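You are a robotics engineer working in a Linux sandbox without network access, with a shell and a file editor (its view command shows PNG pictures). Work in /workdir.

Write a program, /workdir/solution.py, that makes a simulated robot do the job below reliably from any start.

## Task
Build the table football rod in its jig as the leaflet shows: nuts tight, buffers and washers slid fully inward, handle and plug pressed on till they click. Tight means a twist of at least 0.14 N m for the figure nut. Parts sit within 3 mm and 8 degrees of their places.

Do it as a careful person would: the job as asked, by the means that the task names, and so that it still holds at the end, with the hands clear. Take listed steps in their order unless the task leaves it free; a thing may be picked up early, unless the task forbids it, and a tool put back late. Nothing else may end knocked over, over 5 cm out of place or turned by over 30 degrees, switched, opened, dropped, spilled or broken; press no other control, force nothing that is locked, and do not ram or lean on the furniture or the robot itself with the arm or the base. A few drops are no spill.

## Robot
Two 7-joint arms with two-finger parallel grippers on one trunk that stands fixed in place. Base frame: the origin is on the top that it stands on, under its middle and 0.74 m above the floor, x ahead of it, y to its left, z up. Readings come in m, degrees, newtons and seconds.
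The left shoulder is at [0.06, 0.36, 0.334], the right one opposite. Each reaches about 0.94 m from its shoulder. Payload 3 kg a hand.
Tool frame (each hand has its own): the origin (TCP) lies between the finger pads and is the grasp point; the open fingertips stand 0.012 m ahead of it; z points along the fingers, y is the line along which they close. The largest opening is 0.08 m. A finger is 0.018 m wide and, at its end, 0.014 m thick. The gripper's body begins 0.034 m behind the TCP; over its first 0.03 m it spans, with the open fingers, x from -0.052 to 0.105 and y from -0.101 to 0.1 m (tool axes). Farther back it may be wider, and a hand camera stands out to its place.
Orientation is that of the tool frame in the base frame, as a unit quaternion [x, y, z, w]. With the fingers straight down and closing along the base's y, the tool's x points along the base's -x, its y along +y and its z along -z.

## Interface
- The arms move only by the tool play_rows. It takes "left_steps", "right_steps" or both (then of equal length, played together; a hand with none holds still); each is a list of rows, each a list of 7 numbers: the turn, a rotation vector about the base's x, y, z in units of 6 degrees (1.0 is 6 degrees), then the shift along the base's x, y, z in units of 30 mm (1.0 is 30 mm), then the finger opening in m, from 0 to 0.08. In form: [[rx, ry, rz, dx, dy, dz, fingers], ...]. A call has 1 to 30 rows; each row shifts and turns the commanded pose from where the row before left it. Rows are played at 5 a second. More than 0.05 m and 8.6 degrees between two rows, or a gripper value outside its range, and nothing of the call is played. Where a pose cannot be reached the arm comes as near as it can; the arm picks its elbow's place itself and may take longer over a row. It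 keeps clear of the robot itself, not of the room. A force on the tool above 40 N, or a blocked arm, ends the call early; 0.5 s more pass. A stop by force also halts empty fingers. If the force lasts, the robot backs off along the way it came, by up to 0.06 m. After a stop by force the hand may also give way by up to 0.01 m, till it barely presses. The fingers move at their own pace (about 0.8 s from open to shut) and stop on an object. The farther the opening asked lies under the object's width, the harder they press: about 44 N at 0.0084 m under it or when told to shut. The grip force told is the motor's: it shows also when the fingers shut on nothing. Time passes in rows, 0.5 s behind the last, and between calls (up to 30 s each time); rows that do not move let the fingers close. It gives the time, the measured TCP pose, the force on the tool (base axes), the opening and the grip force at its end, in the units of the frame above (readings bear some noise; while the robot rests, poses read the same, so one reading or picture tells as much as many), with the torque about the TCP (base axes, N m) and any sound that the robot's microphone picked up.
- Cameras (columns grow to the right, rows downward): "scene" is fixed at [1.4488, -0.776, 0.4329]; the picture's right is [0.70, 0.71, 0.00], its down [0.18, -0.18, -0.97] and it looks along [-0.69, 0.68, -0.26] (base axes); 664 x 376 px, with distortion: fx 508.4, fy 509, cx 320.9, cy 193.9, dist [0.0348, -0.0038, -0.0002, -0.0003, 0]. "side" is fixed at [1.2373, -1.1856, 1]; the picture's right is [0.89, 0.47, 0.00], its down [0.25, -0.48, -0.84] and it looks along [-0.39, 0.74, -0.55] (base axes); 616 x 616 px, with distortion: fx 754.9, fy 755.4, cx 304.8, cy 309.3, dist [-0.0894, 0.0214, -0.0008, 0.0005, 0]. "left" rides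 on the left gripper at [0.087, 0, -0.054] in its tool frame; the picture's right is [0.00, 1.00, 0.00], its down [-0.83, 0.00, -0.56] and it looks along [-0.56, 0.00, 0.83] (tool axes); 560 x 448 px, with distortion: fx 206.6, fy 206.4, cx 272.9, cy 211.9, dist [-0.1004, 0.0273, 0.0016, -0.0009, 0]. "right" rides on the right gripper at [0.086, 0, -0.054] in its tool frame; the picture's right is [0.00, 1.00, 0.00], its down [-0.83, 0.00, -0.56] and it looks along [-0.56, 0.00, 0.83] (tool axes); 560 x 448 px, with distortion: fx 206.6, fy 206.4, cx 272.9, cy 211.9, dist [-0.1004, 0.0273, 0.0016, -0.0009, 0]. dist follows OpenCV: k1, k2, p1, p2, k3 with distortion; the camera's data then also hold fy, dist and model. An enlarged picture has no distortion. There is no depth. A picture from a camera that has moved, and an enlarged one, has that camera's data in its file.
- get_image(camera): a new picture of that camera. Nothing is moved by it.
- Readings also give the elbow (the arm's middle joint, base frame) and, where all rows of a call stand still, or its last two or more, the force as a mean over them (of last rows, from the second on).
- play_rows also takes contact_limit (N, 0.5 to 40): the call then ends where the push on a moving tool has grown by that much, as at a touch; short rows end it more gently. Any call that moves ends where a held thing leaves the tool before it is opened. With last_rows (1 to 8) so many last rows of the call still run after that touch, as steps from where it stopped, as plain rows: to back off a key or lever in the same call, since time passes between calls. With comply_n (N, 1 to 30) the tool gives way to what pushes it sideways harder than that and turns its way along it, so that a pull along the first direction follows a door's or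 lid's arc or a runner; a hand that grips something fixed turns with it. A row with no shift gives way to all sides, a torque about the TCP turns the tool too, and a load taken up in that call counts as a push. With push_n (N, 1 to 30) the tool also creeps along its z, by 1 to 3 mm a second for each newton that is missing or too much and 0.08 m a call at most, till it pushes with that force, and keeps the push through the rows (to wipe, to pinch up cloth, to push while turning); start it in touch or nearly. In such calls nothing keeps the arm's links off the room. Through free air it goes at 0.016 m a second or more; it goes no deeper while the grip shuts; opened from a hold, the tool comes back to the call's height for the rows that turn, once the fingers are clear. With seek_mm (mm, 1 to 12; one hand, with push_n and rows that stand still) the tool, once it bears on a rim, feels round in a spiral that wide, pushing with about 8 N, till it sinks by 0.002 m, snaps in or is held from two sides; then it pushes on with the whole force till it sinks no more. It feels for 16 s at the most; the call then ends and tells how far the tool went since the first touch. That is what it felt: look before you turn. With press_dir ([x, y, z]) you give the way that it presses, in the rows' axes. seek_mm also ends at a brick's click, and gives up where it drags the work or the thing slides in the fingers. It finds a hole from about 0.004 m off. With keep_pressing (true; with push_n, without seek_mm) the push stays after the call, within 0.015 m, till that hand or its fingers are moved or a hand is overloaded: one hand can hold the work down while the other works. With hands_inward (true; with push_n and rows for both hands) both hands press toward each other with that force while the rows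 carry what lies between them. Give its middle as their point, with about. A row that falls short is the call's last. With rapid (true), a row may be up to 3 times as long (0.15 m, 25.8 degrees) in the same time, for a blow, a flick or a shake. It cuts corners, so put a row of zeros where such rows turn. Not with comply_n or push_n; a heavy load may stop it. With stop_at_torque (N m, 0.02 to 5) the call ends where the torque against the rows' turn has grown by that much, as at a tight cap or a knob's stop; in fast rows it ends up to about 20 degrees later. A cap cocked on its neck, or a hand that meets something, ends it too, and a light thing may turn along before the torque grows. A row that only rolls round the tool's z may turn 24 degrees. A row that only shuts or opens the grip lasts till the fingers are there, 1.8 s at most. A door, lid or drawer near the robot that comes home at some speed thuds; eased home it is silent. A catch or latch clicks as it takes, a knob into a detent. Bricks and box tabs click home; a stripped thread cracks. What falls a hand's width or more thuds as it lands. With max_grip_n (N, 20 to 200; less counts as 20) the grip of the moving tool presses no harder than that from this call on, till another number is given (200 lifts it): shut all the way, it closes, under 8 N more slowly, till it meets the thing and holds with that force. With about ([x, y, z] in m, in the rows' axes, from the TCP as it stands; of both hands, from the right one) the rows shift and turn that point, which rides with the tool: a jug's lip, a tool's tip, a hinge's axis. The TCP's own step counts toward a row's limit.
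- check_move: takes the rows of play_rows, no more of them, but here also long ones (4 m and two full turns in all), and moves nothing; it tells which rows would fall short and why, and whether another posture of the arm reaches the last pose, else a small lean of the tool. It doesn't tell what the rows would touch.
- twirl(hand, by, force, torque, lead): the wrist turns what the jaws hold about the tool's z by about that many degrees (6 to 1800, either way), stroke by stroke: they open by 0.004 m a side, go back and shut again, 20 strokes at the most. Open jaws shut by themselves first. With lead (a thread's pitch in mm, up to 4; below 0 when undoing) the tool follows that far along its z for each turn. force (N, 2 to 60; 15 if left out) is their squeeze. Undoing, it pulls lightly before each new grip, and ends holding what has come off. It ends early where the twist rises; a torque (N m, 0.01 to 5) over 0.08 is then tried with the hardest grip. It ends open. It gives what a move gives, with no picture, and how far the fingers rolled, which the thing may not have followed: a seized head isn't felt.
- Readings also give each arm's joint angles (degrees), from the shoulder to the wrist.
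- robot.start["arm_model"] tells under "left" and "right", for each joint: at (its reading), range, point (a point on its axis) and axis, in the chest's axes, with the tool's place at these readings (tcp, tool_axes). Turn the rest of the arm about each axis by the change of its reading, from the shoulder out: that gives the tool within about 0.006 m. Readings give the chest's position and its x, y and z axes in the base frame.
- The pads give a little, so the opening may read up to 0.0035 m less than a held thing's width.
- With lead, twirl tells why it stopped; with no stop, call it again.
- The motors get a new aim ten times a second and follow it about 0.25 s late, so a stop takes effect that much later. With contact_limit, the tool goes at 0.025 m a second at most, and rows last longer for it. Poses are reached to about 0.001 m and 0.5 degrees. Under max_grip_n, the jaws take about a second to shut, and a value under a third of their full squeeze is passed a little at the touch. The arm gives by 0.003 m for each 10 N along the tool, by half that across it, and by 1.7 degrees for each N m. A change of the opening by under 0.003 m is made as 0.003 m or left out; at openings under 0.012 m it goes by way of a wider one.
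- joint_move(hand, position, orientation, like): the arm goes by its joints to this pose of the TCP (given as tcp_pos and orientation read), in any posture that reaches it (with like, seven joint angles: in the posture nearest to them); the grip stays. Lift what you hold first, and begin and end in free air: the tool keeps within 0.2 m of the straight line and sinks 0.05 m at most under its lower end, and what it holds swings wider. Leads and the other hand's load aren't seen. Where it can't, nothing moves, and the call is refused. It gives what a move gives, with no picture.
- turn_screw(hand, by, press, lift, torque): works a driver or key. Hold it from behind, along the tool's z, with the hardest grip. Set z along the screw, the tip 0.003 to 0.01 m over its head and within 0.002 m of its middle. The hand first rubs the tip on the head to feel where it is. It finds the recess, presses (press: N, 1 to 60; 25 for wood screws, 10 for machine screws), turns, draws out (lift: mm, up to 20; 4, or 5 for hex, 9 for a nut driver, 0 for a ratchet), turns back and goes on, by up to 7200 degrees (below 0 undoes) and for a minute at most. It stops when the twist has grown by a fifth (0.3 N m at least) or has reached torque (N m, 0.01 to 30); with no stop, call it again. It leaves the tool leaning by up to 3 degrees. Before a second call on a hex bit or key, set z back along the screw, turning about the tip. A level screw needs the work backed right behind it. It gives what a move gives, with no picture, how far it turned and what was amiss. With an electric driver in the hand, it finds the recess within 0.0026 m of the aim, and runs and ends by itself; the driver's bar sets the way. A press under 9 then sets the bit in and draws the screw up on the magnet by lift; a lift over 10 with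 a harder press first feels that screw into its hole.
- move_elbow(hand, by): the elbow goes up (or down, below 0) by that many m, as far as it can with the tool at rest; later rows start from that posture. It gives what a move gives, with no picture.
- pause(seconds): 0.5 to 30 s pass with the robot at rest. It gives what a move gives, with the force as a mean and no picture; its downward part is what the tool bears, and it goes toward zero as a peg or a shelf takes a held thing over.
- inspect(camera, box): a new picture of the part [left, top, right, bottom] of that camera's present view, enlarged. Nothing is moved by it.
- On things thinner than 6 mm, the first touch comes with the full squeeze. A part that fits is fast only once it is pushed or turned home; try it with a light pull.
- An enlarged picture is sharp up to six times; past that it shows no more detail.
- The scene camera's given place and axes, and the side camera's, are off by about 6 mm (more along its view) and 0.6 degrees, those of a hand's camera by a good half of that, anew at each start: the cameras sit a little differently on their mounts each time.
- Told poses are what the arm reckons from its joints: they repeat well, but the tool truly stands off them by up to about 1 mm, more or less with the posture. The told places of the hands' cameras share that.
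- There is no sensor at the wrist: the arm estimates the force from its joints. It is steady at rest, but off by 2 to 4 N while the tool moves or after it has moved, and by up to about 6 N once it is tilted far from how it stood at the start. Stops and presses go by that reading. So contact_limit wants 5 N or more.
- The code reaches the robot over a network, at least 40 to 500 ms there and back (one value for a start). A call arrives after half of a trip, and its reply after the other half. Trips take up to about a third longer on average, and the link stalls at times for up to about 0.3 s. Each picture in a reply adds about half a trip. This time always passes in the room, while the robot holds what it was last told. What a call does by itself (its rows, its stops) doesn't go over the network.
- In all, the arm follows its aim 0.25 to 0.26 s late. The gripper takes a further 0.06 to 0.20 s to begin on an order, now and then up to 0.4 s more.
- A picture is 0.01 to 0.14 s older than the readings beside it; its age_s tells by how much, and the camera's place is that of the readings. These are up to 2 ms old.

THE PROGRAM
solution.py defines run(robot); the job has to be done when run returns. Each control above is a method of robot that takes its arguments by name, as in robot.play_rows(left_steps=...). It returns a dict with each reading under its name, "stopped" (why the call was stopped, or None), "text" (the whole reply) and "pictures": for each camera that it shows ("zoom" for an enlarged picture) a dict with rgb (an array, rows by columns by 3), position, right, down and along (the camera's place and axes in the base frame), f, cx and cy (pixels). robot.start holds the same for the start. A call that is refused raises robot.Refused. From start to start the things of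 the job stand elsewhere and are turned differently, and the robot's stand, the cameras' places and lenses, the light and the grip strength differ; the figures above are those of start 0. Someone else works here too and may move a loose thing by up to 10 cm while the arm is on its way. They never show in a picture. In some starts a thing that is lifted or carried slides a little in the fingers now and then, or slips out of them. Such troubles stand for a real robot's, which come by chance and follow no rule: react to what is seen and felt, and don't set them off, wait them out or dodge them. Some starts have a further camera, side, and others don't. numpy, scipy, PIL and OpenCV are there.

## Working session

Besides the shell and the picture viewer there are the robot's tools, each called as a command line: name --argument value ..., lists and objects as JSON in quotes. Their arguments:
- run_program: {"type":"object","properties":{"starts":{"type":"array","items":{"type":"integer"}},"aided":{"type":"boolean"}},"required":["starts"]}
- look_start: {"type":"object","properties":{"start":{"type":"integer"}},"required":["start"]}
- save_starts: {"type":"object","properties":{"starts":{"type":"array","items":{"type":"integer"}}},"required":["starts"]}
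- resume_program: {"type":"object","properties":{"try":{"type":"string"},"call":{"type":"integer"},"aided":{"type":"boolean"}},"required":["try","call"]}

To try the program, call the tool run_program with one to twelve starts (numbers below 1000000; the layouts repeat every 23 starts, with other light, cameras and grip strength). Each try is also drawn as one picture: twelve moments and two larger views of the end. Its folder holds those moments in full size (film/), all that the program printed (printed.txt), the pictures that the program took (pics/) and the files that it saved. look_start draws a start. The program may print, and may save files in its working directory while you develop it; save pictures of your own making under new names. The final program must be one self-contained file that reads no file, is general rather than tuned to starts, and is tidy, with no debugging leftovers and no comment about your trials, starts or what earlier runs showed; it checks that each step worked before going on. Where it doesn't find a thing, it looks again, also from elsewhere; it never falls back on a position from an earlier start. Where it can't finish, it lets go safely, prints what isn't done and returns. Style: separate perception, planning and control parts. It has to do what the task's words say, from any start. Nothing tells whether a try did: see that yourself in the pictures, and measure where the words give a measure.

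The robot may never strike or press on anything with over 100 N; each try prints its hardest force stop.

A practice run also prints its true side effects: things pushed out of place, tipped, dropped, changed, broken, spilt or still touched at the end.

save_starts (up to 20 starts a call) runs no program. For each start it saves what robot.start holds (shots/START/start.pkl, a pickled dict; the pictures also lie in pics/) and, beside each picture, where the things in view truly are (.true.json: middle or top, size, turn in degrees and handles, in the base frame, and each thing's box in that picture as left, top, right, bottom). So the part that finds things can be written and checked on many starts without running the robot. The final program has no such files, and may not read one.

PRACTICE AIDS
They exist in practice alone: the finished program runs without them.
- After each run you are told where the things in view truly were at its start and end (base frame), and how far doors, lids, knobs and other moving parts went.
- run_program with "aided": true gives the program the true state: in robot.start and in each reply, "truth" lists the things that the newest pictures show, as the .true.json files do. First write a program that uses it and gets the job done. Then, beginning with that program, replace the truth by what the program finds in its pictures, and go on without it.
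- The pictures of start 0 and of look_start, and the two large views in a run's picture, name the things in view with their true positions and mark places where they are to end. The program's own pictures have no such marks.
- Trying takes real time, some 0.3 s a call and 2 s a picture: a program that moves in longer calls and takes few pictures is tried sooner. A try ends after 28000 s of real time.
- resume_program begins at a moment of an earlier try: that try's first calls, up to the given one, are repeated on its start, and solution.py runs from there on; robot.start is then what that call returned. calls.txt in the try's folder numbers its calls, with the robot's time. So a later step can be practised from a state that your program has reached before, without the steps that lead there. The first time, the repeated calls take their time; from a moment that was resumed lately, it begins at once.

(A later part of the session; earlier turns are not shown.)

run_program --starts '[27,48,6,7,8,9,10,11,12,13,14,20]'

```text
start 27: the program ran to its end; ended at 1514 s after 558 calls; force stops 0; side effects: none; picture: runs/038_start27/film.png
truly, at the start (base frame, m): figure back middle [0.619, -0.225, 0.028], turned 90.0 degrees; figure front middle [0.419, 0.224, 0.016], turned 83.0 degrees; figure back middle [0.619, -0.155, 0.028], turned 90.0 degrees; figure front middle [0.428, 0.318, 0.016], turned -73.0 degrees; figure back middle [0.619, -0.085, 0.028], turned 90.0 degrees; figure front middle [0.574, 0.271, 0.016], turned 167.0 degrees; football rod middle [0.361, 0.065, 0.035], turned 180.0 degrees; rod buffer middle [0.651, -0.315, 0.022], turned 180.0 degrees; rod washer middle [0.578, -0.315, 0.022], turned 0.0 degrees; rod buffer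 middle [0.581, 0.445, 0.022], turned 180.0 degrees; rod washer middle [0.579, 0.375, 0.022], turned 0.0 degrees; figure nut middle [0.66, 0.01, 0.014], turned 90.0 degrees; figure nut middle [0.66, 0.06, 0.014], turned 90.0 degrees; figure nut middle [0.66, 0.11, 0.014], turned 90.0 degrees; rod handle middle [0.651, 0.43, 0.025], turned 180.0 degrees; handle plug middle [0.596, 0.081, 0.022], turned -124.0 degrees
truly, at the end (base frame, m): figure back middle [0.473, 0.144, 0.06], turned 90.0 degrees; figure front middle [0.473, 0.144, 0.062], turned 90.0 degrees; figure back middle [0.472, -0.156, 0.06], turned 90.0 degrees; figure front middle [0.472, -0.006, 0.062], turned 90.0 degrees; figure back middle [0.473, -0.006, 0.06], turned 90.0 degrees; figure front middle [0.472, -0.157, 0.062], turned 89.0 degrees; football rod middle [0.455, 0.048, 0.055], turned 0.0 degrees; rod buffer middle [0.454, -0.186, 0.054], turned 180.0 degrees; rod washer middle [0.454, -0.199, 0.054], turned 0.0 degrees; rod buffer middle [0.456, 0.174, 0.054], turned 180.0 degrees; rod washer middle [0.456, 0.188, 0.054], turned 0.0 degrees; figure nut middle [0.454, -0.156, 0.074], turned 60.0 degrees; figure nut middle [0.455, -0.006, 0.074], turned 64.0 degrees; figure nut middle [0.455, 0.144, 0.074], turned 19.0 degrees; rod handle middle [0.456, 0.353, 0.055], turned -180.0 degrees; handle plug middle [0.457, 0.404, 0.055], turned 180.0 degrees
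== finding the jig (call 0 t 0.0 v0 fit0)
The rod is built.

start 48: the program ran to its end; ended at 458 s after 331 calls; force stops 0; side effects: none; picture: runs/038_start48/film.png
truly, at the start (base frame, m): figure back middle [0.619, -0.225, 0.028], turned 90.0 degrees; figure front middle [0.393, 0.295, 0.016], turned 11.0 degrees; figure back middle [0.619, -0.155, 0.028], turned 90.0 degrees; figure front middle [0.658, 0.286, 0.016], turned 139.0 degrees; figure back middle [0.619, -0.085, 0.028], turned 90.0 degrees; figure front middle [0.517, 0.287, 0.016], turned 8.0 degrees; football rod middle [0.361, 0.065, 0.035], turned 180.0 degrees; rod buffer middle [0.651, -0.315, 0.022], turned 180.0 degrees; rod washer middle [0.578, -0.315, 0.022], turned 0.0 degrees; rod buffer middle [0.581, 0.445, 0.022], turned 180.0 degrees; rod washer middle [0.579, 0.375, 0.022], turned 0.0 degrees; figure nut middle [0.66, 0.01, 0.014], turned 90.0 degrees; figure nut middle [0.66, 0.06, 0.014], turned 90.0 degrees; figure nut middle [0.66, 0.11, 0.014], turned 90.0 degrees; rod handle middle [0.651, 0.43, 0.025], turned 180.0 degrees; handle plug middle [0.596, 0.081, 0.022], turned -124.0 degrees
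truly, at the end (base frame, m): figure back middle [0.473, 0.145, 0.06], turned 90.0 degrees; figure front middle [0.387, 0.293, 0.016], turned 22.0 degrees; figure back middle [0.472, -0.155, 0.06], turned 90.0 degrees; figure front middle [0.473, -0.155, 0.062], turned 90.0 degrees; figure back middle [0.473, -0.005, 0.06], turned 90.0 degrees; figure front middle [0.472, -0.005, 0.062], turned 90.0 degrees; football rod middle [0.455, 0.05, 0.055], turned 0.0 degrees; rod buffer middle [0.651, -0.315, 0.022], turned 180.0 degrees; rod washer middle [0.578, -0.315, 0.022], turned 0.0 degrees; rod buffer middle [0.581, 0.445, 0.022], turned 180.0 degrees; rod washer middle [0.579, 0.375, 0.022], turned 0.0 degrees; figure nut middle [0.66, 0.01, 0.014], turned 90.0 degrees; figure nut middle [0.66, 0.06, 0.014], turned 90.0 degrees; figure nut middle [0.66, 0.11, 0.014], turned 90.0 degrees; rod handle middle [0.651, 0.43, 0.025], turned 180.0 degrees; handle plug middle [0.596, 0.081, 0.022], turned -126.0 degrees
== finding the jig (call 0 t 0.0 v0 fit0)
figure front 3: no figure front can be gripped
nut 660.2,59.1,-1; nut 660.2,9.2,-0; buffer 651.2,-315.9,0; washer 577.4,-311.9,-3;  front 380.4,309.1,-68; handle 650.9,429.9,-0;
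figure front 3: no figure front can be gripped
nut 660.3,9.4,-0; nut 660.4,59.4,-0; buffer 651.5,-315.7,0; washer 578.9,-315.9,0;  front 380.7,309.3,-68; handle 651.5,430.0,-0; 
figure front 3: no figure front can be gripped
nut 660.5,9.3,-0; nut 660.5,59.3,-1; buffer 651.2,-315.7,0;  front 380.7,309.3,-68; handle 651.2,430.3,-0; plug 595.6,81.2,0; nut 
figure front 3: no figure front can be gripped
nut 660.6,9.6,-1; nut 660.7,59.6,-0; buffer 651.3,-315.6,0;  front 380.9,308.9,-68; handle 651.4,429.2,-0; plug 595.8,80.3,0; nut 
figure front 3: no figure front can be gripped
nut 660.2,9.5,-0; nut 660.3,59.4,-0; buffer 651.4,-315.6,0; washer 578.2,-311.5,-1;  front 380.8,309.4,-68; handle 651.4,430.1,-0;
Not done: figure front 3, nut 1, tightening nut 1, nut 2, tightening nut 2, nut 3, tightening nut 3, right buffer, sliding the rig

start 6: the program ran to its end; ended at 1347 s after 563 calls; force stops 0; side effects: none; picture: runs/038_start6/film.png
truly, at the start (base frame, m): figure back middle [0.62, -0.225, 0.028], turned 90.0 degrees; figure front middle [0.62, 0.165, 0.016], turned 90.0 degrees; figure back middle [0.62, -0.155, 0.028], turned 90.0 degrees; figure front middle [0.619, 0.298, 0.016], turned 37.0 degrees; figure back middle [0.62, -0.085, 0.028], turned 90.0 degrees; figure front middle [0.47, 0.262, 0.016], turned 154.0 degrees; football rod middle [0.361, 0.065, 0.035], turned 180.0 degrees; rod buffer middle [0.651, -0.315, 0.022], turned 180.0 degrees; rod washer middle [0.578, -0.315, 0.022], turned 0.0 degrees; rod buffer middle [0.581, 0.445, 0.022], turned 180.0 degrees; rod washer middle [0.578, 0.375, 0.022], turned 0.0 degrees; figure nut middle [0.66, 0.01, 0.014], turned 90.0 degrees; figure nut middle [0.66, 0.06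, 0.014], turned 90.0 degrees; figure nut middle [0.66, 0.11, 0.014], turned 90.0 degrees; rod handle middle [0.651, 0.43, 0.025], turned 180.0 degrees; handle plug middle [0.596, 0.081, 0.022], turned -124.0 degrees
truly, at the end (base frame, m): figure back middle [0.472, 0.144, 0.06], turned 90.0 degrees; figure front middle [0.473, -0.156, 0.062], turned 91.0 degrees; figure back middle [0.473, -0.156, 0.06], turned 90.0 degrees; figure front middle [0.471, 0.144, 0.062], turned 90.0 degrees; figure back middle [0.472, -0.006, 0.06], turned 90.0 degrees; figure front middle [0.472, -0.006, 0.062], turned 90.0 degrees; football rod middle [0.455, 0.048, 0.055], turned -180.0 degrees; rod buffer middle [0.455, -0.186, 0.054], turned -180.0 degrees; rod washer middle [0.455, -0.199, 0.054], turned 0.0 degrees; rod buffer middle [0.454, 0.175, 0.054], turned -180.0 degrees; rod washer middle [0.454, 0.188, 0.054], turned 0.0 degrees; figure nut middle [0.455, -0.156, 0.074], turned 65.0 degrees; figure nut middle [0.455, -0.006, 0.074], turned 63.0 degrees; figure nut middle [0.454, 0.144, 0.074], turned 16.0 degrees; rod handle middle [0.454, 0.353, 0.055], turned -180.0 degrees; handle plug middle [0.453, 0.405, 0.054], turned -180.0 degrees
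== finding the jig (call 0 t 0.0 v0 fit0)
figure back 2: the figure back is not where it was expected
The rod is built.

start 7: the program ran to its end; ended at 1527 s after 629 calls; force stops 0; side effects: none; picture: runs/038_start7/film.png
truly, at the start (base frame, m): figure back middle [0.619, -0.225, 0.028], turned 90.0 degrees; figure front middle [0.45, 0.374, 0.016], turned -176.0 degrees; figure back middle [0.619, -0.155, 0.028], turned 90.0 degrees; figure front middle [0.658, 0.184, 0.016], turned 71.0 degrees; figure back middle [0.619, -0.085, 0.028], turned 90.0 degrees; figure front middle [0.659, 0.283, 0.016], turned 133.0 degrees; football rod middle [0.361, 0.065, 0.035], turned 180.0 degrees; rod buffer middle [0.651, -0.315, 0.022], turned 180.0 degrees; rod washer middle [0.578, -0.315, 0.022], turned 0.0 degrees; rod buffer middle [0.581, 0.445, 0.022], turned 180.0 degrees; rod washer middle [0.579, 0.375, 0.022], turned 0.0 degrees; figure nut middle [0.66, 0.01, 0.014], turned 90.0 degrees; figure nut middle [0.66, 0.06, 0.014], turned 90.0 degrees; figure nut middle [0.66, 0.11, 0.014], turned 90.0 degrees; rod handle middle [0.651, 0.43, 0.025], turned 180.0 degrees; handle plug middle [0.596, 0.081, 0.022], turned -124.0 degrees
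truly, at the end (base frame, m): figure back middle [0.472, 0.144, 0.06], turned 90.0 degrees; figure front middle [0.472, 0.143, 0.062], turned 90.0 degrees; figure back middle [0.472, -0.156, 0.06], turned 90.0 degrees; figure front middle [0.471, -0.156, 0.062], turned 90.0 degrees; figure back middle [0.472, -0.006, 0.06], turned 90.0 degrees; figure front middle [0.472, -0.006, 0.062], turned 90.0 degrees; football rod middle [0.455, 0.048, 0.055], turned 180.0 degrees; rod buffer middle [0.454, -0.185, 0.054], turned 180.0 degrees; rod washer middle [0.454, -0.198, 0.054], turned 0.0 degrees; rod buffer middle [0.455, 0.174, 0.054], turned 180.0 degrees; rod washer middle [0.455, 0.188, 0.054], turned 0.0 degrees; figure nut middle [0.454, -0.156, 0.074], turned 63.0 degrees; figure nut middle [0.455, -0.006, 0.074], turned 62.0 degrees; figure nut middle [0.455, 0.144, 0.074], turned 18.0 degrees; rod handle middle [0.456, 0.353, 0.055], turned -180.0 degrees; handle plug middle [0.456, 0.404, 0.055], turned 180.0 degrees
== finding the jig (call 0 t 0.0 v0 fit0)
figure back 1: a move was stopped: stopped in row 4 (right hand): the held thing left the tool; the commanded pose is now the meas
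figure front 3: a move was stopped: stopped in row 7 (left hand): the held thing left the tool; the commanded pose is now the meas
nut 660.6,10.4,-1; nut 660.7,60.4,0; buffer 651.4,-315.1,0; washer 578.8,-315.2,0;  front 410.4,364.4,80; handle 651.9,430.5,-0; p
The rod is built.

start 8: the program ran to its end; ended at 1429 s after 570 calls; force stops 0; side effects: none; picture: runs/038_start8/film.png
truly, at the start (base frame, m): figure back middle [0.62, -0.225, 0.028], turned 90.0 degrees; figure front middle [0.62, 0.165, 0.016], turned 90.0 degrees; figure back middle [0.62, -0.155, 0.028], turned 90.0 degrees; figure front middle [0.627, 0.236, 0.016], turned -79.0 degrees; figure back middle [0.62, -0.085, 0.028], turned 90.0 degrees; figure front middle [0.46, 0.222, 0.016], turned 104.0 degrees; football rod middle [0.361, 0.065, 0.035], turned 180.0 degrees; rod buffer middle [0.651, -0.315, 0.022], turned 180.0 degrees; rod washer middle [0.578, -0.315, 0.022], turned 0.0 degrees; rod buffer middle [0.581, 0.445, 0.022], turned 180.0 degrees; rod washer middle [0.578, 0.375, 0.022], turned 0.0 degrees; figure nut middle [0.66, 0.01, 0.014], turned 90.0 degrees; figure nut middle [0.66, 0.06, 0.014], turned 90.0 degrees; figure nut middle [0.66, 0.11, 0.014], turned 90.0 degrees; rod handle middle [0.651, 0.43, 0.025], turned 180.0 degrees; handle plug middle [0.596, 0.081, 0.022], turned -124.0 degrees
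truly, at the end (base frame, m): figure back middle [0.473, 0.144, 0.06], turned 90.0 degrees; figure front middle [0.471, -0.155, 0.062], turned 90.0 degrees; figure back middle [0.472, -0.156, 0.06], turned 90.0 degrees; figure front middle [0.472, 0.145, 0.062], turned 90.0 degrees; figure back middle [0.472, -0.006, 0.06], turned 90.0 degrees; figure front middle [0.472, -0.005, 0.062], turned 90.0 degrees; football rod middle [0.455, 0.048, 0.055], turned 180.0 degrees; rod buffer middle [0.454, -0.185, 0.054], turned 180.0 degrees; rod washer middle [0.454, -0.198, 0.054], turned 0.0 degrees; rod buffer middle [0.456, 0.175, 0.054], turned 180.0 degrees; rod washer middle [0.456, 0.188, 0.054], turned 0.0 degrees; figure nut middle [0.454, -0.156, 0.074], turned 60.0 degrees; figure nut middle [0.455, -0.006, 0.074], turned 65.0 degrees; figure nut middle [0.455, 0.144, 0.074], turned 19.0 degrees; rod handle middle [0.457, 0.354, 0.055], turned -180.0 degrees; handle plug middle [0.457, 0.405, 0.054], turned 180.0 degrees
== finding the jig (call 0 t 0.0 v0 fit0)
figure back 3: a move was stopped: stopped in row 10 (left hand): the held thing left the tool; the commanded pose is now the meas
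The rod is built.

start 9: the program ran to its end; ended at 1396 s after 557 calls; force stops 0; side effects: none; picture: runs/038_start9/film.png
truly, at the start (base frame, m): figure back middle [0.619, -0.225, 0.028], turned 90.0 degrees; figure front middle [0.62, 0.165, 0.016], turned 90.0 degrees; figure back middle [0.619, -0.155, 0.028], turned 90.0 degrees; figure front middle [0.429, 0.396, 0.016], turned -94.0 degrees; figure back middle [0.619, -0.085, 0.028], turned 90.0 degrees; figure front middle [0.499, 0.308, 0.016], turned -128.0 degrees; football rod middle [0.361, 0.065, 0.035], turned 180.0 degrees; rod buffer middle [0.651, -0.315, 0.022], turned 180.0 degrees; rod washer middle [0.578, -0.315, 0.022], turned 0.0 degrees; rod buffer middle [0.581, 0.445, 0.022], turned 180.0 degrees; rod washer middle [0.579, 0.375, 0.022], turned 0.0 degrees; figure nut middle [0.66, 0.01, 0.014], turned 90.0 degrees; figure nut middle [0.66, 0.06, 0.014], turned 90.0 degrees; figure nut middle [0.66, 0.11, 0.014], turned 90.0 degrees; rod handle middle [0.651, 0.43, 0.025], turned 180.0 degrees; handle plug middle [0.596, 0.081, 0.022], turned -124.0 degrees
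truly, at the end (base frame, m): figure back middle [0.472, 0.144, 0.06], turned 90.0 degrees; figure front middle [0.471, -0.156, 0.062], turned 90.0 degrees; figure back middle [0.472, -0.156, 0.06], turned 90.0 degrees; figure front middle [0.472, 0.144, 0.062], turned 90.0 degrees; figure back middle [0.472, -0.006, 0.06], turned 90.0 degrees; figure front middle [0.472, -0.006, 0.062], turned 90.0 degrees; football rod middle [0.454, 0.048, 0.055], turned 180.0 degrees; rod buffer middle [0.454, -0.186, 0.054], turned -180.0 degrees; rod washer middle [0.454, -0.199, 0.054], turned 0.0 degrees; rod buffer middle [0.454, 0.174, 0.054], turned 176.0 degrees; rod washer middle [0.455, 0.187, 0.054], turned 2.0 degrees; figure nut middle [0.454, -0.156, 0.074], turned 68.0 degrees; figure nut middle [0.455, -0.006, 0.074], turned 67.0 degrees; figure nut middle [0.455, 0.144, 0.074], turned 67.0 degrees; rod handle middle [0.455, 0.353, 0.055], turned -180.0 degrees; handle plug middle [0.455, 0.405, 0.055], turned -180.0 degrees
== finding the jig (call 0 t 0.0 v0 fit0)
The rod is built.

start 10: the program ran to its end; ended at 1196 s after 468 calls; force stops 0; side effects: none; picture: runs/038_start10/film.png
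truly, at the start (base frame, m): figure back middle [0.62, -0.225, 0.028], turned 90.0 degrees; figure front middle [0.556, 0.34, 0.016], turned -88.0 degrees; figure back middle [0.62, -0.155, 0.028], turned 90.0 degrees; figure front middle [0.657, 0.294, 0.016], turned 6.0 degrees; figure back middle [0.62, -0.085, 0.028], turned 90.0 degrees; figure front middle [0.452, 0.248, 0.016], turned -59.0 degrees; football rod middle [0.361, 0.065, 0.035], turned 180.0 degrees; rod buffer middle [0.651, -0.315, 0.022], turned 180.0 degrees; rod washer middle [0.578, -0.315, 0.022], turned 0.0 degrees; rod buffer middle [0.581, 0.445, 0.022], turned 180.0 degrees; rod washer middle [0.578, 0.375, 0.022], turned 0.0 degrees; figure nut middle [0.66, 0.01, 0.014], turned 90.0 degrees; figure nut middle [0.66, 0.06, 0.014], turned 90.0 degrees; figure nut middle [0.66, 0.11, 0.014], turned 90.0 degrees; rod handle middle [0.651, 0.43, 0.025], turned 180.0 degrees; handle plug middle [0.596, 0.081, 0.022], turned -124.0 degrees
truly, at the end (base frame, m): figure back middle [0.472, 0.145, 0.06], turned 89.0 degrees; figure front middle [0.472, -0.005, 0.062], turned 89.0 degrees; figure back middle [0.472, -0.155, 0.06], turned 90.0 degrees; figure front middle [0.472, 0.144, 0.062], turned 89.0 degrees; figure back middle [0.472, -0.005, 0.06], turned 89.0 degrees; figure front middle [0.472, -0.155, 0.062], turned 90.0 degrees; football rod middle [0.455, 0.051, 0.055], turned 0.0 degrees; rod buffer middle [0.609, -0.312, 0.022], turned 1.0 degrees; rod washer middle [0.578, -0.315, 0.022], turned 0.0 degrees; rod buffer middle [0.581, 0.445, 0.022], turned 180.0 degrees; rod washer middle [0.578, 0.375, 0.022], turned 0.0 degrees; figure nut middle [0.455, -0.155,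 0.074], turned 69.0 degrees; figure nut middle [0.455, -0.005, 0.074], turned 66.0 degrees; figure nut middle [0.455, 0.145, 0.074], turned 5.0 degrees; rod handle middle [0.651, 0.43, 0.025], turned 180.0 degrees; handle plug middle [0.595, 0.081, 0.022], turned -150.0 degrees
== finding the jig (call 0 t 0.0 v0 fit0)
right buffer: a move was stopped: stopped in row 7 (right hand): the held thing left the tool; the commanded pose is now the measu
buffer 608.9,-311.5,1; washer 578.9,-315.1,0; handle 650.2,430.9,-0; plug 595.6,81.4,-1; buffer 580.6,445.8,0; washer 578.3,375.8,
right buffer: it found no way there; nothing moved
buffer 608.6,-311.8,1; washer 578.6,-315.5,0; handle 650.2,430.9,-0; plug 595.9,81.3,-0; buffer 580.7,445.8,0; washer 578.3,375.8,
right buffer: it found no way there; nothing moved
buffer 609.0,-311.4,1; washer 579.1,-315.2,0; handle 649.1,430.2,0; plug 595.7,80.6,-0; buffer 579.7,445.0,0; washer 577.5,375.2,-
right buffer: it found no way there; nothing moved
buffer 608.5,-311.7,1; washer 578.5,-315.4,0; handle 649.7,430.5,-0; plug 595.4,81.0,-0; buffer 580.1,445.4,0; washer 577.9,375.4,
right buffer: it found no way there; nothing moved
buffer 608.6,-311.2,1; washer 578.8,-314.9,0; handle 649.5,430.0,0; plug 595.9,80.5,-0; buffer 580.0,444.9,0; washer 577.9,375.0,-
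Not done: right buffer, sliding the right buffer in, left buffer, sliding the left buffer in, right washer, sliding the right wash

start 11: the program ran to its end; ended at 1418 s after 550 calls; force stops 0; side effects: none; picture: runs/038_start11/film.png
truly, at the start (base frame, m): figure back middle [0.619, -0.225, 0.028], turned 90.0 degrees; figure front middle [0.532, 0.327, 0.016], turned -87.0 degrees; figure back middle [0.619, -0.155, 0.028], turned 90.0 degrees; figure front middle [0.562, 0.228, 0.016], turned -97.0 degrees; figure back middle [0.619, -0.085, 0.028], turned 90.0 degrees; figure front middle [0.4, 0.293, 0.016], turned 15.0 degrees; football rod middle [0.361, 0.065, 0.035], turned 180.0 degrees; rod buffer middle [0.651, -0.315, 0.022], turned 180.0 degrees; rod washer middle [0.578, -0.315, 0.022], turned 0.0 degrees; rod buffer middle [0.581, 0.445, 0.022], turned 180.0 degrees; rod washer middle [0.579, 0.375, 0.022], turned 0.0 degrees; figure nut middle [0.66, 0.01, 0.014], turned 90.0 degrees; figure nut middle [0.66, 0.06, 0.014], turned 90.0 degrees; figure nut middle [0.66, 0.11, 0.014], turned 90.0 degrees; rod handle middle [0.651, 0.43, 0.025], turned 180.0 degrees; handle plug middle [0.596, 0.081, 0.022], turned -124.0 degrees
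truly, at the end (base frame, m): figure back middle [0.472, 0.144, 0.06], turned 90.0 degrees; figure front middle [0.472, -0.006, 0.062], turned 90.0 degrees; figure back middle [0.472, -0.156, 0.06], turned 90.0 degrees; figure front middle [0.472, -0.156, 0.062], turned 90.0 degrees; figure back middle [0.472, -0.006, 0.06], turned 90.0 degrees; figure front middle [0.472, 0.144, 0.062], turned 90.0 degrees; football rod middle [0.455, 0.048, 0.055], turned 180.0 degrees; rod buffer middle [0.454, -0.185, 0.054], turned -180.0 degrees; rod washer middle [0.454, -0.198, 0.054], turned 0.0 degrees; rod buffer middle [0.455, 0.174, 0.054], turned 179.0 degrees; rod washer middle [0.455, 0.188, 0.054], turned 0.0 degrees; figure nut middle [0.454, -0.156, 0.074], turned 59.0 degrees; figure nut middle [0.455, -0.006, 0.074], turned 65.0 degrees; figure nut middle [0.455, 0.144, 0.074], turned 27.0 degrees; rod handle middle [0.455, 0.353, 0.055], turned -180.0 degrees; handle plug middle [0.455, 0.404, 0.055], turned -180.0 degrees
== finding the jig (call 0 t 0.0 v0 fit0)
The rod is built.

start 12: the program ran to its end; ended at 1507 s after 634 calls; force stops 0; side effects: none; picture: runs/038_start12/film.png
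truly, at the start (base frame, m): figure back middle [0.62, -0.225, 0.028], turned 90.0 degrees; figure front middle [0.516, 0.321, 0.016], turned 160.0 degrees; figure back middle [0.62, -0.155, 0.028], turned 90.0 degrees; figure front middle [0.441, 0.333, 0.016], turned -167.0 degrees; figure back middle [0.62, -0.085, 0.028], turned 90.0 degrees; figure front middle [0.653, 0.286, 0.016], turned -83.0 degrees; football rod middle [0.361, 0.065, 0.035], turned 180.0 degrees; rod buffer middle [0.651, -0.315, 0.022], turned 180.0 degrees; rod washer middle [0.578, -0.315, 0.022], turned 0.0 degrees; rod buffer middle [0.581, 0.445, 0.022], turned 180.0 degrees; rod washer middle [0.578, 0.375, 0.022], turned 0.0 degrees; figure nut middle [0.66, 0.01, 0.014], turned 90.0 degrees; figure nut middle [0.66, 0.06, 0.014], turned 90.0 degrees; figure nut middle [0.66, 0.11, 0.014], turned 90.0 degrees; rod handle middle [0.651, 0.43, 0.025], turned 180.0 degrees; handle plug middle [0.596, 0.081, 0.022], turned -124.0 degrees
truly, at the end (base frame, m): figure back middle [0.472, 0.144, 0.06], turned 90.0 degrees; figure front middle [0.472, -0.155, 0.062], turned 90.0 degrees; figure back middle [0.472, -0.156, 0.06], turned 90.0 degrees; figure front middle [0.472, 0.145, 0.062], turned 89.0 degrees; figure back middle [0.472, -0.006, 0.06], turned 90.0 degrees; figure front middle [0.472, -0.006, 0.062], turned 90.0 degrees; football rod middle [0.455, 0.048, 0.055], turned -180.0 degrees; rod buffer middle [0.455, -0.185, 0.054], turned -180.0 degrees; rod washer middle [0.455, -0.198, 0.054], turned 0.0 degrees; rod buffer middle [0.454, 0.174, 0.054], turned -180.0 degrees; rod washer middle [0.454, 0.187, 0.054], turned 0.0 degrees; figure nut middle [0.455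, -0.156, 0.074], turned 60.0 degrees; figure nut middle [0.455, -0.006, 0.074], turned 65.0 degrees; figure nut middle [0.455, 0.144, 0.074], turned 17.0 degrees; rod handle middle [0.454, 0.353, 0.055], turned -180.0 degrees; handle plug middle [0.454, 0.405, 0.055], turned -180.0 degrees
== finding the jig (call 0 t 0.0 v0 fit0)
figure back 2: the figure back is not where it was expected
figure back 3: a move was stopped: stopped in row 4 (left hand): the held thing left the tool; the commanded pose is now the measu
The rod is built.

start 13: the program ran to its end; ended at 1488 s after 553 calls; force stops 0; side effects: none; picture: runs/038_start13/film.png
truly, at the start (base frame, m): figure back middle [0.619, -0.225, 0.028], turned 90.0 degrees; figure front middle [0.432, 0.352, 0.016], turned -37.0 degrees; figure back middle [0.619, -0.155, 0.028], turned 90.0 degrees; figure front middle [0.615, 0.187, 0.016], turned 7.0 degrees; figure back middle [0.619, -0.085, 0.028], turned 90.0 degrees; figure front middle [0.62, 0.295, 0.016], turned 90.0 degrees; football rod middle [0.361, 0.065, 0.035], turned 180.0 degrees; rod buffer middle [0.651, -0.315, 0.022], turned 180.0 degrees; rod washer middle [0.578, -0.315, 0.022], turned 0.0 degrees; rod buffer middle [0.581, 0.445, 0.022], turned 180.0 degrees; rod washer middle [0.579, 0.375, 0.022], turned 0.0 degrees; figure nut middle [0.66, 0.01, 0.014], turned 90.0 degrees; figure nut middle [0.66, 0.06, 0.014], turned 90.0 degrees; figure nut middle [0.66, 0.11, 0.014], turned 90.0 degrees; rod handle middle [0.651, 0.43, 0.025], turned 180.0 degrees; handle plug middle [0.596, 0.081, 0.022], turned -124.0 degrees
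truly, at the end (base frame, m): figure back middle [0.472, 0.144, 0.06], turned 90.0 degrees; figure front middle [0.471, 0.144, 0.062], turned 90.0 degrees; figure back middle [0.473, -0.156, 0.06], turned 90.0 degrees; figure front middle [0.473, -0.156, 0.062], turned 90.0 degrees; figure back middle [0.472, -0.006, 0.06], turned 90.0 degrees; figure front middle [0.472, -0.006, 0.062], turned 90.0 degrees; football rod middle [0.455, 0.048, 0.055], turned -180.0 degrees; rod buffer middle [0.456, -0.185, 0.054], turned -180.0 degrees; rod washer middle [0.456, -0.198, 0.054], turned 0.0 degrees; rod buffer middle [0.454, 0.174, 0.054], turned -180.0 degrees; rod washer middle [0.454, 0.187, 0.054], turned 0.0 degrees; figure nut middle [0.455, -0.156, 0.074], turned 65.0 degrees; figure nut middle [0.455, -0.006, 0.074], turned 63.0 degrees; figure nut middle [0.454, 0.144, 0.074], turned 18.0 degrees; rod handle middle [0.453, 0.353, 0.055], turned -180.0 degrees; handle plug middle [0.453, 0.404, 0.054], turned -180.0 degrees
== finding the jig (call 0 t 0.0 v0 fit0)
The rod is built.

start 14: the program ran to its end; ended at 1456 s after 552 calls; force stops 0; side effects: none; picture: runs/038_start14/film.png
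truly, at the start (base frame, m): figure back middle [0.62, -0.225, 0.028], turned 90.0 degrees; figure front middle [0.419, 0.321, 0.016], turned 84.0 degrees; figure back middle [0.62, -0.155, 0.028], turned 90.0 degrees; figure front middle [0.484, 0.239, 0.016], turned -83.0 degrees; figure back middle [0.62, -0.085, 0.028], turned 90.0 degrees; figure front middle [0.613, 0.267, 0.016], turned 159.0 degrees; football rod middle [0.361, 0.065, 0.035], turned 180.0 degrees; rod buffer middle [0.651, -0.315, 0.022], turned 180.0 degrees; rod washer middle [0.578, -0.315, 0.022], turned 0.0 degrees; rod buffer middle [0.581, 0.445, 0.022], turned 180.0 degrees; rod washer middle [0.578, 0.375, 0.022], turned 0.0 degrees; figure nut middle [0.66, 0.01, 0.014], turned 90.0 degrees; figure nut middle [0.66, 0.06, 0.014], turned 90.0 degrees; figure nut middle [0.66, 0.11, 0.014], turned 90.0 degrees; rod handle middle [0.651, 0.43, 0.025], turned 180.0 degrees; handle plug middle [0.596, 0.081, 0.022], turned -124.0 degrees
truly, at the end (base frame, m): figure back middle [0.472, 0.144, 0.06], turned 90.0 degrees; figure front middle [0.472, 0.145, 0.062], turned 90.0 degrees; figure back middle [0.472, -0.156, 0.06], turned 90.0 degrees; figure front middle [0.471, -0.005, 0.062], turned 90.0 degrees; figure back middle [0.472, -0.006, 0.06], turned 90.0 degrees; figure front middle [0.472, -0.155, 0.062], turned 90.0 degrees; football rod middle [0.454, 0.048, 0.055], turned 0.0 degrees; rod buffer middle [0.454, -0.185, 0.054], turned 180.0 degrees; rod washer middle [0.454, -0.198, 0.054], turned 0.0 degrees; rod buffer middle [0.454, 0.175, 0.054], turned 180.0 degrees; rod washer middle [0.455, 0.188, 0.054], turned 0.0 degrees; figure nut middle [0.454, -0.156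, 0.074], turned 68.0 degrees; figure nut middle [0.455, -0.006, 0.074], turned 67.0 degrees; figure nut middle [0.455, 0.144, 0.074], turned 67.0 degrees; rod handle middle [0.455, 0.354, 0.055], turned -180.0 degrees; handle plug middle [0.455, 0.405, 0.055], turned -180.0 degrees
== finding the jig (call 0 t 0.0 v0 fit0)
The rod is built.

start 20: the program ran to its end; ended at 1390 s after 537 calls; force stops 0; side effects: none; picture: runs/038_start20/film.png
truly, at the start (base frame, m): figure back middle [0.619, -0.225, 0.028], turned 90.0 degrees; figure front middle [0.62, 0.165, 0.016], turned 90.0 degrees; figure back middle [0.619, -0.155, 0.028], turned 90.0 degrees; figure front middle [0.625, 0.287, 0.016], turned 42.0 degrees; figure back middle [0.619, -0.085, 0.028], turned 90.0 degrees; figure front middle [0.418, 0.316, 0.016], turned -114.0 degrees; football rod middle [0.361, 0.065, 0.035], turned 180.0 degrees; rod buffer middle [0.651, -0.315, 0.022], turned 180.0 degrees; rod washer middle [0.578, -0.315, 0.022], turned 0.0 degrees; rod buffer middle [0.581, 0.445, 0.022], turned 180.0 degrees; rod washer middle [0.579, 0.375, 0.022], turned 0.0 degrees; figure nut middle [0.66, 0.01, 0.014], turned 90.0 degrees; figure nut middle [0.66, 0.06, 0.014], turned 90.0 degrees; figure nut middle [0.66, 0.11, 0.014], turned 90.0 degrees; rod handle middle [0.651, 0.43, 0.025], turned 180.0 degrees; handle plug middle [0.596, 0.081, 0.022], turned -124.0 degrees
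truly, at the end (base frame, m): figure back middle [0.472, 0.144, 0.06], turned 90.0 degrees; figure front middle [0.472, -0.156, 0.062], turned 90.0 degrees; figure back middle [0.472, -0.156, 0.06], turned 90.0 degrees; figure front middle [0.472, -0.006, 0.062], turned 91.0 degrees; figure back middle [0.472, -0.006, 0.06], turned 90.0 degrees; figure front middle [0.471, 0.144, 0.062], turned 90.0 degrees; football rod middle [0.454, 0.048, 0.055], turned 0.0 degrees; rod buffer middle [0.454, -0.185, 0.054], turned -180.0 degrees; rod washer middle [0.454, -0.198, 0.054], turned 0.0 degrees; rod buffer middle [0.454, 0.174, 0.054], turned 177.0 degrees; rod washer middle [0.454, 0.187, 0.054], turned 1.0 degrees; figure nut middle [0.454, -0.156, 0.074], turned 68.0 degrees; figure nut middle [0.454, -0.006, 0.074], turned 69.0 degrees; figure nut middle [0.454, 0.144, 0.074], turned 67.0 degrees; rod handle middle [0.454, 0.353, 0.055], turned -180.0 degrees; handle plug middle [0.454, 0.405, 0.054], turned -180.0 degrees
== finding the jig (call 0 t 0.0 v0 fit0)
The rod is built.
```

```bash
cd /workdir && grep -n -v "^   measure\|^   load\|candidate" runs/038_start48/log.txt | cut -c1-200 | sed -n 1,60p; grep -h "left the tool" runs/038_*/log.txt | cut -c1-160
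```

```text
1:== finding the parts (call 42 t 67.5 v18 fit2)
3:jig [456.24  -5.43  41.2    0.     0.    -0.08]
4:rod 362.0,344.8,-0; e back 602.4,-155.5,-0; e back 602.4,-225.6,-0; e back 602.4,-85.4,-0; nut 660.5,59.9,-0; nut 660.6,9.8,-0; buffer 651.6,-315.6,0;  front 514.9,305.1,-82;  front 646.5,273.0,49; 
5:== figure back 1 (call 69 t 88.1 v38 fit20)
7:   feel right at [ 603.1 -155.8   23.5] short [-0.37  0.1   0.18] F [1.4 1.6 0.9] 
10:   [82 play_rows t=113.8] stopped in row 14 (right hand): touch; 
11:   feel right at [ 456.3 -155.6   55.8] short [ 0.13 -0.29 -0.68] F [1.5 1.2 0.2] STOP
14:== figure back 2 (call 86 t 117.5 v43 fit25)
16:   feel right at [603.2 -85.6  23.6] short [-0.28 -0.04  0.07] F [ 1.  -0.9 -0.5] 
19:   feel right at [456.4  -5.4  55.9] short [ 0.07 -0.12 -0.73] F [ 0.9  2.6 -0.9] 
22:== figure back 3 (call 102 t 143.0 v48 fit30)
24:   feel left at [514.6 303.1  23.1] short [-0.28  0.3  -0.13] F [ 1.1 -0.1  0.6] 
26:   feel left at [551.1 303.9  23. ] short [-0.02 -0.2   0.25] F [1.3 1.4 0.9] 
28:   laid down at [ 552.    304.      9.17    0.      0.01 -180.  ]
30:   feel left at [403.1 352.7  23. ] short [-0.3   0.27  0.19] F [0.1 1.8 1.4] 
31:   feel left at [385.9 348.9  23.3] short [-0.26  0.64 -0.11] F [ 3.3 -0.7  0.2] 
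33:   nudged by [-17.16  -3.43   0.  ] to [380.66 308.2    9.15  -0.     0.04 -68.23]
35:   feel right at [ 602.4 -226.1   24.1] short [ 0.11  0.62 -0.42] F [ 2.1 -0.8 -0.3] 
38:   feel right at [455.8 144.6  56.1] short [-0.03 -0.34 -0.71] F [1.5 3.1 1.1] 
41:== rod (call 148 t 230.3 v58 fit40)
42:   rod [454.15  -5.34  97.05  -0.01  11.23  -0.17] v62
45:   rod [455.43  -5.05  90.91  -0.06   0.19  -0.26] v66
48:== figure front 1 (call 175 t 270.4 v68 fit44)
50:   feel left at [657.  285.8  23. ] short [-0.05  0.04 -0.03] F [1.5 3.3 0.8] 
53:   feel left at [ 472.6 -156.1   86.5] short [-0.53  0.25  0.28] F [0.8 1.5 0.8] 
55:   feel left at [ 472.4 -155.9   69.7] short [-0.1   0.04 -0.11] F [-0.1 -0.5  1.1] 
57:== figure front 2 (call 197 t 317.1 v73 fit54)
59:   feel left at [536.  304.5  22.7] short [-0.67 -0.28  0.19] F [-0.3  2.1  2.3] 
62:   feel left at [472.1  -5.3  86.6] short [ 0.    0.18 -0.28] F [0.1 0.4 1.7] 
64:   feel left at [471.9  -4.9  68.9] short [ 0.01 -0.21  0.03] F [0.4 0.3 0.7] 
66:== figure front 3 (call 217 t 353.3 v78 fit59)
67:figure front 3: no figure front can be gripped
68:   Traceback (most recent call last):
69:     File "solution.py", line 1477, in attempt
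70:       step()
71:       ~~~~^^
72:     File "solution.py", line 1525, in fit_front
73:       arm = self.fetch(FRONT, bench.seat(k))
74:     File "solution.py", line 1329, in fetch
75:       raise Trouble(f"no {kind.name} can be gripped")
76:   <run_path>.Trouble: no figure front can be gripped
77:   
80:jig [456.24  -5.43  41.2    0.     0.    -0.08]
81:nut 660.2,59.1,-1; nut 660.2,9.2,-0; buffer 651.2,-315.9,0; washer 577.4,-311.9,-3;  front 380.4,309.1,-68; handle 650.9,429.9,-0; plug 595.5,80.8,0; nut 659.5,110.7,-1; buffer 581.4,445.0,-0; wash
82:figure front 3: no figure front can be gripped
83:   Traceback (most recent call last):
84:     File "solution.py", line 1477, in attempt
85:       step()
86:       ~~~~^^
87:     File "solution.py", line 1525, in fit_front
88:       arm = self.fetch(FRONT, bench.seat(k))
89:     File "solution.py", line 1329, in fetch
90:       raise Trouble(f"no {kind.name} can be gripped")
91:   <run_path>.Trouble: no figure front can be gripped
92:   
93:jig [456.24  -5.43  41.2    0.     0.    -0.08]
94:nut 660.3,9.4,-0; nut 660.4,59.4,-0; buffer 651.5,-315.7,0; washer 578.9,-315.9,0;  front 380.7,309.3,-68; handle 651.5,430.0,-0; plug 595.8,80.9,0; nut 659.8,110.7,-2; buffer 581.9,445.2,-0; washe
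95:figure front 3: no figure front can be gripped
96:   Traceback (most recent call last):
97:     File "solution.py", line 1477, in attempt
   [353 play_rows t=1052.2] stopped in row 3 (right hand): the held thing left the tool; the commanded pose is now the measured one
   [355 play_rows t=1055.8] stopped in row 7 (right hand): the held thing left the tool; the commanded pose is now the measured one
right buffer: a move was stopped: stopped in row 7 (right hand): the held thing left the tool; the commanded pose is now the measured one
   <run_path>.Trouble: a move was stopped: stopped in row 7 (right hand): the held thing left the tool; the commanded pose is now the measured one
   [149 play_rows t=206.8] stopped in row 4 (left hand): the held thing left the tool; the commanded pose is now the measured one
figure back 3: a move was stopped: stopped in row 4 (left hand): the held thing left the tool; the commanded pose is now the measured one
   <run_path>.Trouble: a move was stopped: stopped in row 4 (left hand): the held thing left the tool; the commanded pose is now the measured one
   [77 play_rows t=111.6] stopped in row 4 (right hand): the held thing left the tool; the commanded pose is now the measured one
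figure back 1: a move was stopped: stopped in row 4 (right hand): the held thing left the tool; the commanded pose is now the measured one
   <run_path>.Trouble: a move was stopped: stopped in row 4 (right hand): the held thing left the tool; the commanded pose is now the measured one
   [255 play_rows t=408.9] heard: thud | stopped in row 7 (left hand): the held thing left the tool; the commanded pose is now the measured one
figure front 3: a move was stopped: stopped in row 7 (left hand): the held thing left the tool; the commanded pose is now the measured one
   <run_path>.Trouble: a move was stopped: stopped in row 7 (left hand): the held thing left the tool; the commanded pose is now the measured one
   [114 play_rows t=175.1] stopped in row 10 (left hand): the held thing left the tool; the commanded pose is now the measured one
figure back 3: a move was stopped: stopped in row 10 (left hand): the held thing left the tool; the commanded pose is now the measured one
   <run_path>.Trouble: a move was stopped: stopped in row 10 (left hand): the held thing left the tool; the commanded pose is now the measured one
```

```bash
cd /workdir && grep -n -A22 "== right buffer" runs/038_start10/log.txt | cut -c1-220; grep -n -B3 -A12 "found no way" runs/038_start10/log.txt | sed -n 1,30p | cut -c1-200; tail -42 runs/038_start10/joints.txt | cut -c1-90 | head -24
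```

```text
129:== right buffer (call 338 t 1029.0 v113 fit104)
130-   measure figure [ 454.66 -155.02   54.63    0.05   -0.04   -0.61] d [-0.69 -0.2  -0.3   0.05 -0.04 -0.7 ] share 0.93 fit105
131-   rod end [ 454.83 -265.02   54.63    0.      0.   -179.91]
132-   measure buffer [ 651.03 -315.6    22.4     0.01   -0.     -0.12] d [-0.4  -0.1  -0.02  0.   -0.   -0.01] share 1.00 fit106
133-   feel right at [ 651.5 -315.5   27.6] short [-0.47 -0.1  -0.2 ] F [ 1.8 -0.2 -0.6] 
134-   [353 play_rows t=1052.2] stopped in row 3 (right hand): the held thing left the tool; the commanded pose is now the measured one
135-   [355 play_rows t=1055.8] stopped in row 7 (right hand): the held thing left the tool; the commanded pose is now the measured one
136-right buffer: a move was stopped: stopped in row 7 (right hand): the held thing left the tool; the commanded pose is now the measured one
137-   Traceback (most recent call last):
138-     File "solution.py", line 1048, in travel
139-       self.move(*over, goal, pace=pace)
140-       ~~~~~~~~~^^^^^^^^^^^^^^^^^^^^^^^^
141-     File "solution.py", line 1027, in move
142-       move({self: goals}, pace, settle)
143-       ~~~~^^^^^^^^^^^^^^^^^^^^^^^^^^^^^
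144-     File "solution.py", line 1128, in move
145-       raise Trouble(f"a move was stopped: {stopped}")
146-   <run_path>.Trouble: a move was stopped: stopped in row 7 (right hand): the held thing left the tool; the commanded pose is now the measured one
147-   
148-  candidate figure front [595.62  83.43] -> None 0.03 fit 107
149-jig [456.11  -4.82  40.93   0.     0.     0.09]
150-buffer 608.9,-311.5,1; washer 578.9,-315.1,0; handle 650.2,430.9,-0; plug 595.6,81.4,-1; buffer 580.6,445.8,0; washer 578.3,375.8,-0
151-   measure figure [ 454.74 -155.     54.65    0.07   -0.04   -0.61] d [-0.61 -0.17 -0.28  0.07 -0.04 -0.7 ] share 0.94 fit114
150-buffer 608.9,-311.5,1; washer 578.9,-315.1,0; handle 650.2,430.9,-0; plug 595.6,81.4,-1; buffer 580.6,445.8,0; washer 578.3,375.8,-0
151-   measure figure [ 454.74 -155.     54.65    0.07   -0.04   -0.61] d [-0.61 -0.17 -0.28  0.07 -0.04 -0.7 ] share 0.94 fit114
152-   rod end [ 454.91 -265.     54.65    0.      0.   -179.91]
153:right buffer: it found no way there; nothing moved
154-   Traceback (most recent call last):
155-     File "solution.py", line 1822, in g
156-       CALLS["n"] += 1; r = f(*a, **kw)
157-                            ~^^^^^^^^^^
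160-              ~~~~~~~~~~~~^^
163:   Refused: it found no way there; nothing moved
164-   
165-jig [456.11  -4.82  40.93   0.     0.     0.09]
166-buffer 608.6,-311.8,1; washer 578.6,-315.5,0; handle 650.2,430.9,-0; plug 595.9,81.3,-0; buffer 580.7,445.8,0; washer 578.3,375.8,-0
167-   measure figure [ 454.85 -154.93   54.67    0.05   -0.03   -0.6 ] d [-0.5  -0.1  -0.26  0.05 -0.03 -0.69] share 0.93 fit121
168-   rod end [ 455.03 -264.93   54.67    0.      0.   -179.91]
169:right buffer: it found no way there; nothing moved
170-   Traceback (most recent call last):
171-     File "solution.py", line 1822, in g
172-       CALLS["n"] += 1; r = f(*a, **kw)
173-                            ~^^^^^^^^^^
176-              ~~~~~~~~~~~~^^
179:   Refused: it found no way there; nothing moved
383 play_rows 1092.8 R [-22 -18   0 146   0  52 -22] [ 450 -520  280] e[  43 -353  660] L 
384 joint_move 1094.5 R [-22 -18   0 146   0  52 -22] [ 450 -520  280] e[  43 -353  660] L
385 play_rows 1096.1 R [-22 -18   0 146   0  52 -22] [ 450 -520  280] e[  43 -353  660] L 
391 joint_move 1100.2 R [-22 -18   0 146   0  52 -22] [ 450 -520  280] e[  43 -353  660] L
392 play_rows 1101.8 R [-22 -18   0 146   0  52 -22] [ 450 -520  280] e[  43 -353  660] L 
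393 joint_move 1104.3 R [ 11   9   6 115   4  72  16] [ 557 -192  265] e[ 188 -326  633] L
394 play_rows 1107.1 R [ 11   9   6 114   4  72  16] [ 557 -190  265] e[ 188 -326  632] L 
398 play_rows 1112.9 R [ 13  18  19 134 -12  30 -49] [496 -80 112] e[ 220 -296  611] L [-2
400 play_rows 1115.0 R [ 15  10  22 146  -9  25 -45] [416 -79 111] e[ 177 -297  632] L [-2
402 play_rows 1116.3 R [ 14   0  25 146   0  34 -52] [415 -80 170] e[ 124 -309  650] L [-2
404 joint_move 1118.9 R [-22 -18   0 146   0  52 -22] [ 450 -520  280] e[  42 -353  660] L
405 play_rows 1121.3 R [-22 -18   0 146   0  52 -22] [ 450 -520  280] e[  42 -353  660] L 
406 joint_move 1123.0 R [-22 -18   0 146   0  52 -22] [ 450 -520  280] e[  42 -353  660] L
407 play_rows 1124.6 R [-22 -18   0 146   0  52 -22] [ 450 -520  280] e[  42 -353  660] L 
414 joint_move 1128.8 R [-22 -18   0 146   0  52 -22] [ 450 -520  280] e[  43 -353  660] L
415 play_rows 1130.4 R [-22 -18   0 146   0  52 -22] [ 450 -520  280] e[  42 -353  660] L 
416 joint_move 1132.1 R [ 11   9   7 114   4  73  16] [ 556 -189  265] e[ 189 -325  632] L
417 play_rows 1134.1 R [ 11  10   7 114   4  73  16] [ 557 -189  266] e[ 189 -326  632] L 
421 play_rows 1139.8 R [ 12  18  19 134 -12  30 -49] [495 -81 111] e[ 220 -297  611] L [-2
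423 play_rows 1141.9 R [ 14  10  22 146  -9  25 -45] [416 -81 111] e[ 177 -298  633] L [-2
425 play_rows 1143.2 R [ 13   0  25 146   0  34 -52] [415 -80 170] e[ 124 -309  650] L [-2
427 joint_move 1145.2 R [-22 -18   0 146   0  52 -22] [ 450 -520  280] e[  42 -354  660] L
428 play_rows 1146.8 R [-22 -18   0 146   0  52 -22] [ 450 -520  280] e[  42 -354  660] L 
429 joint_move 1148.4 R [-22 -18   0 146   0  52 -22] [ 450 -520  280] e[  42 -354  660] L
```

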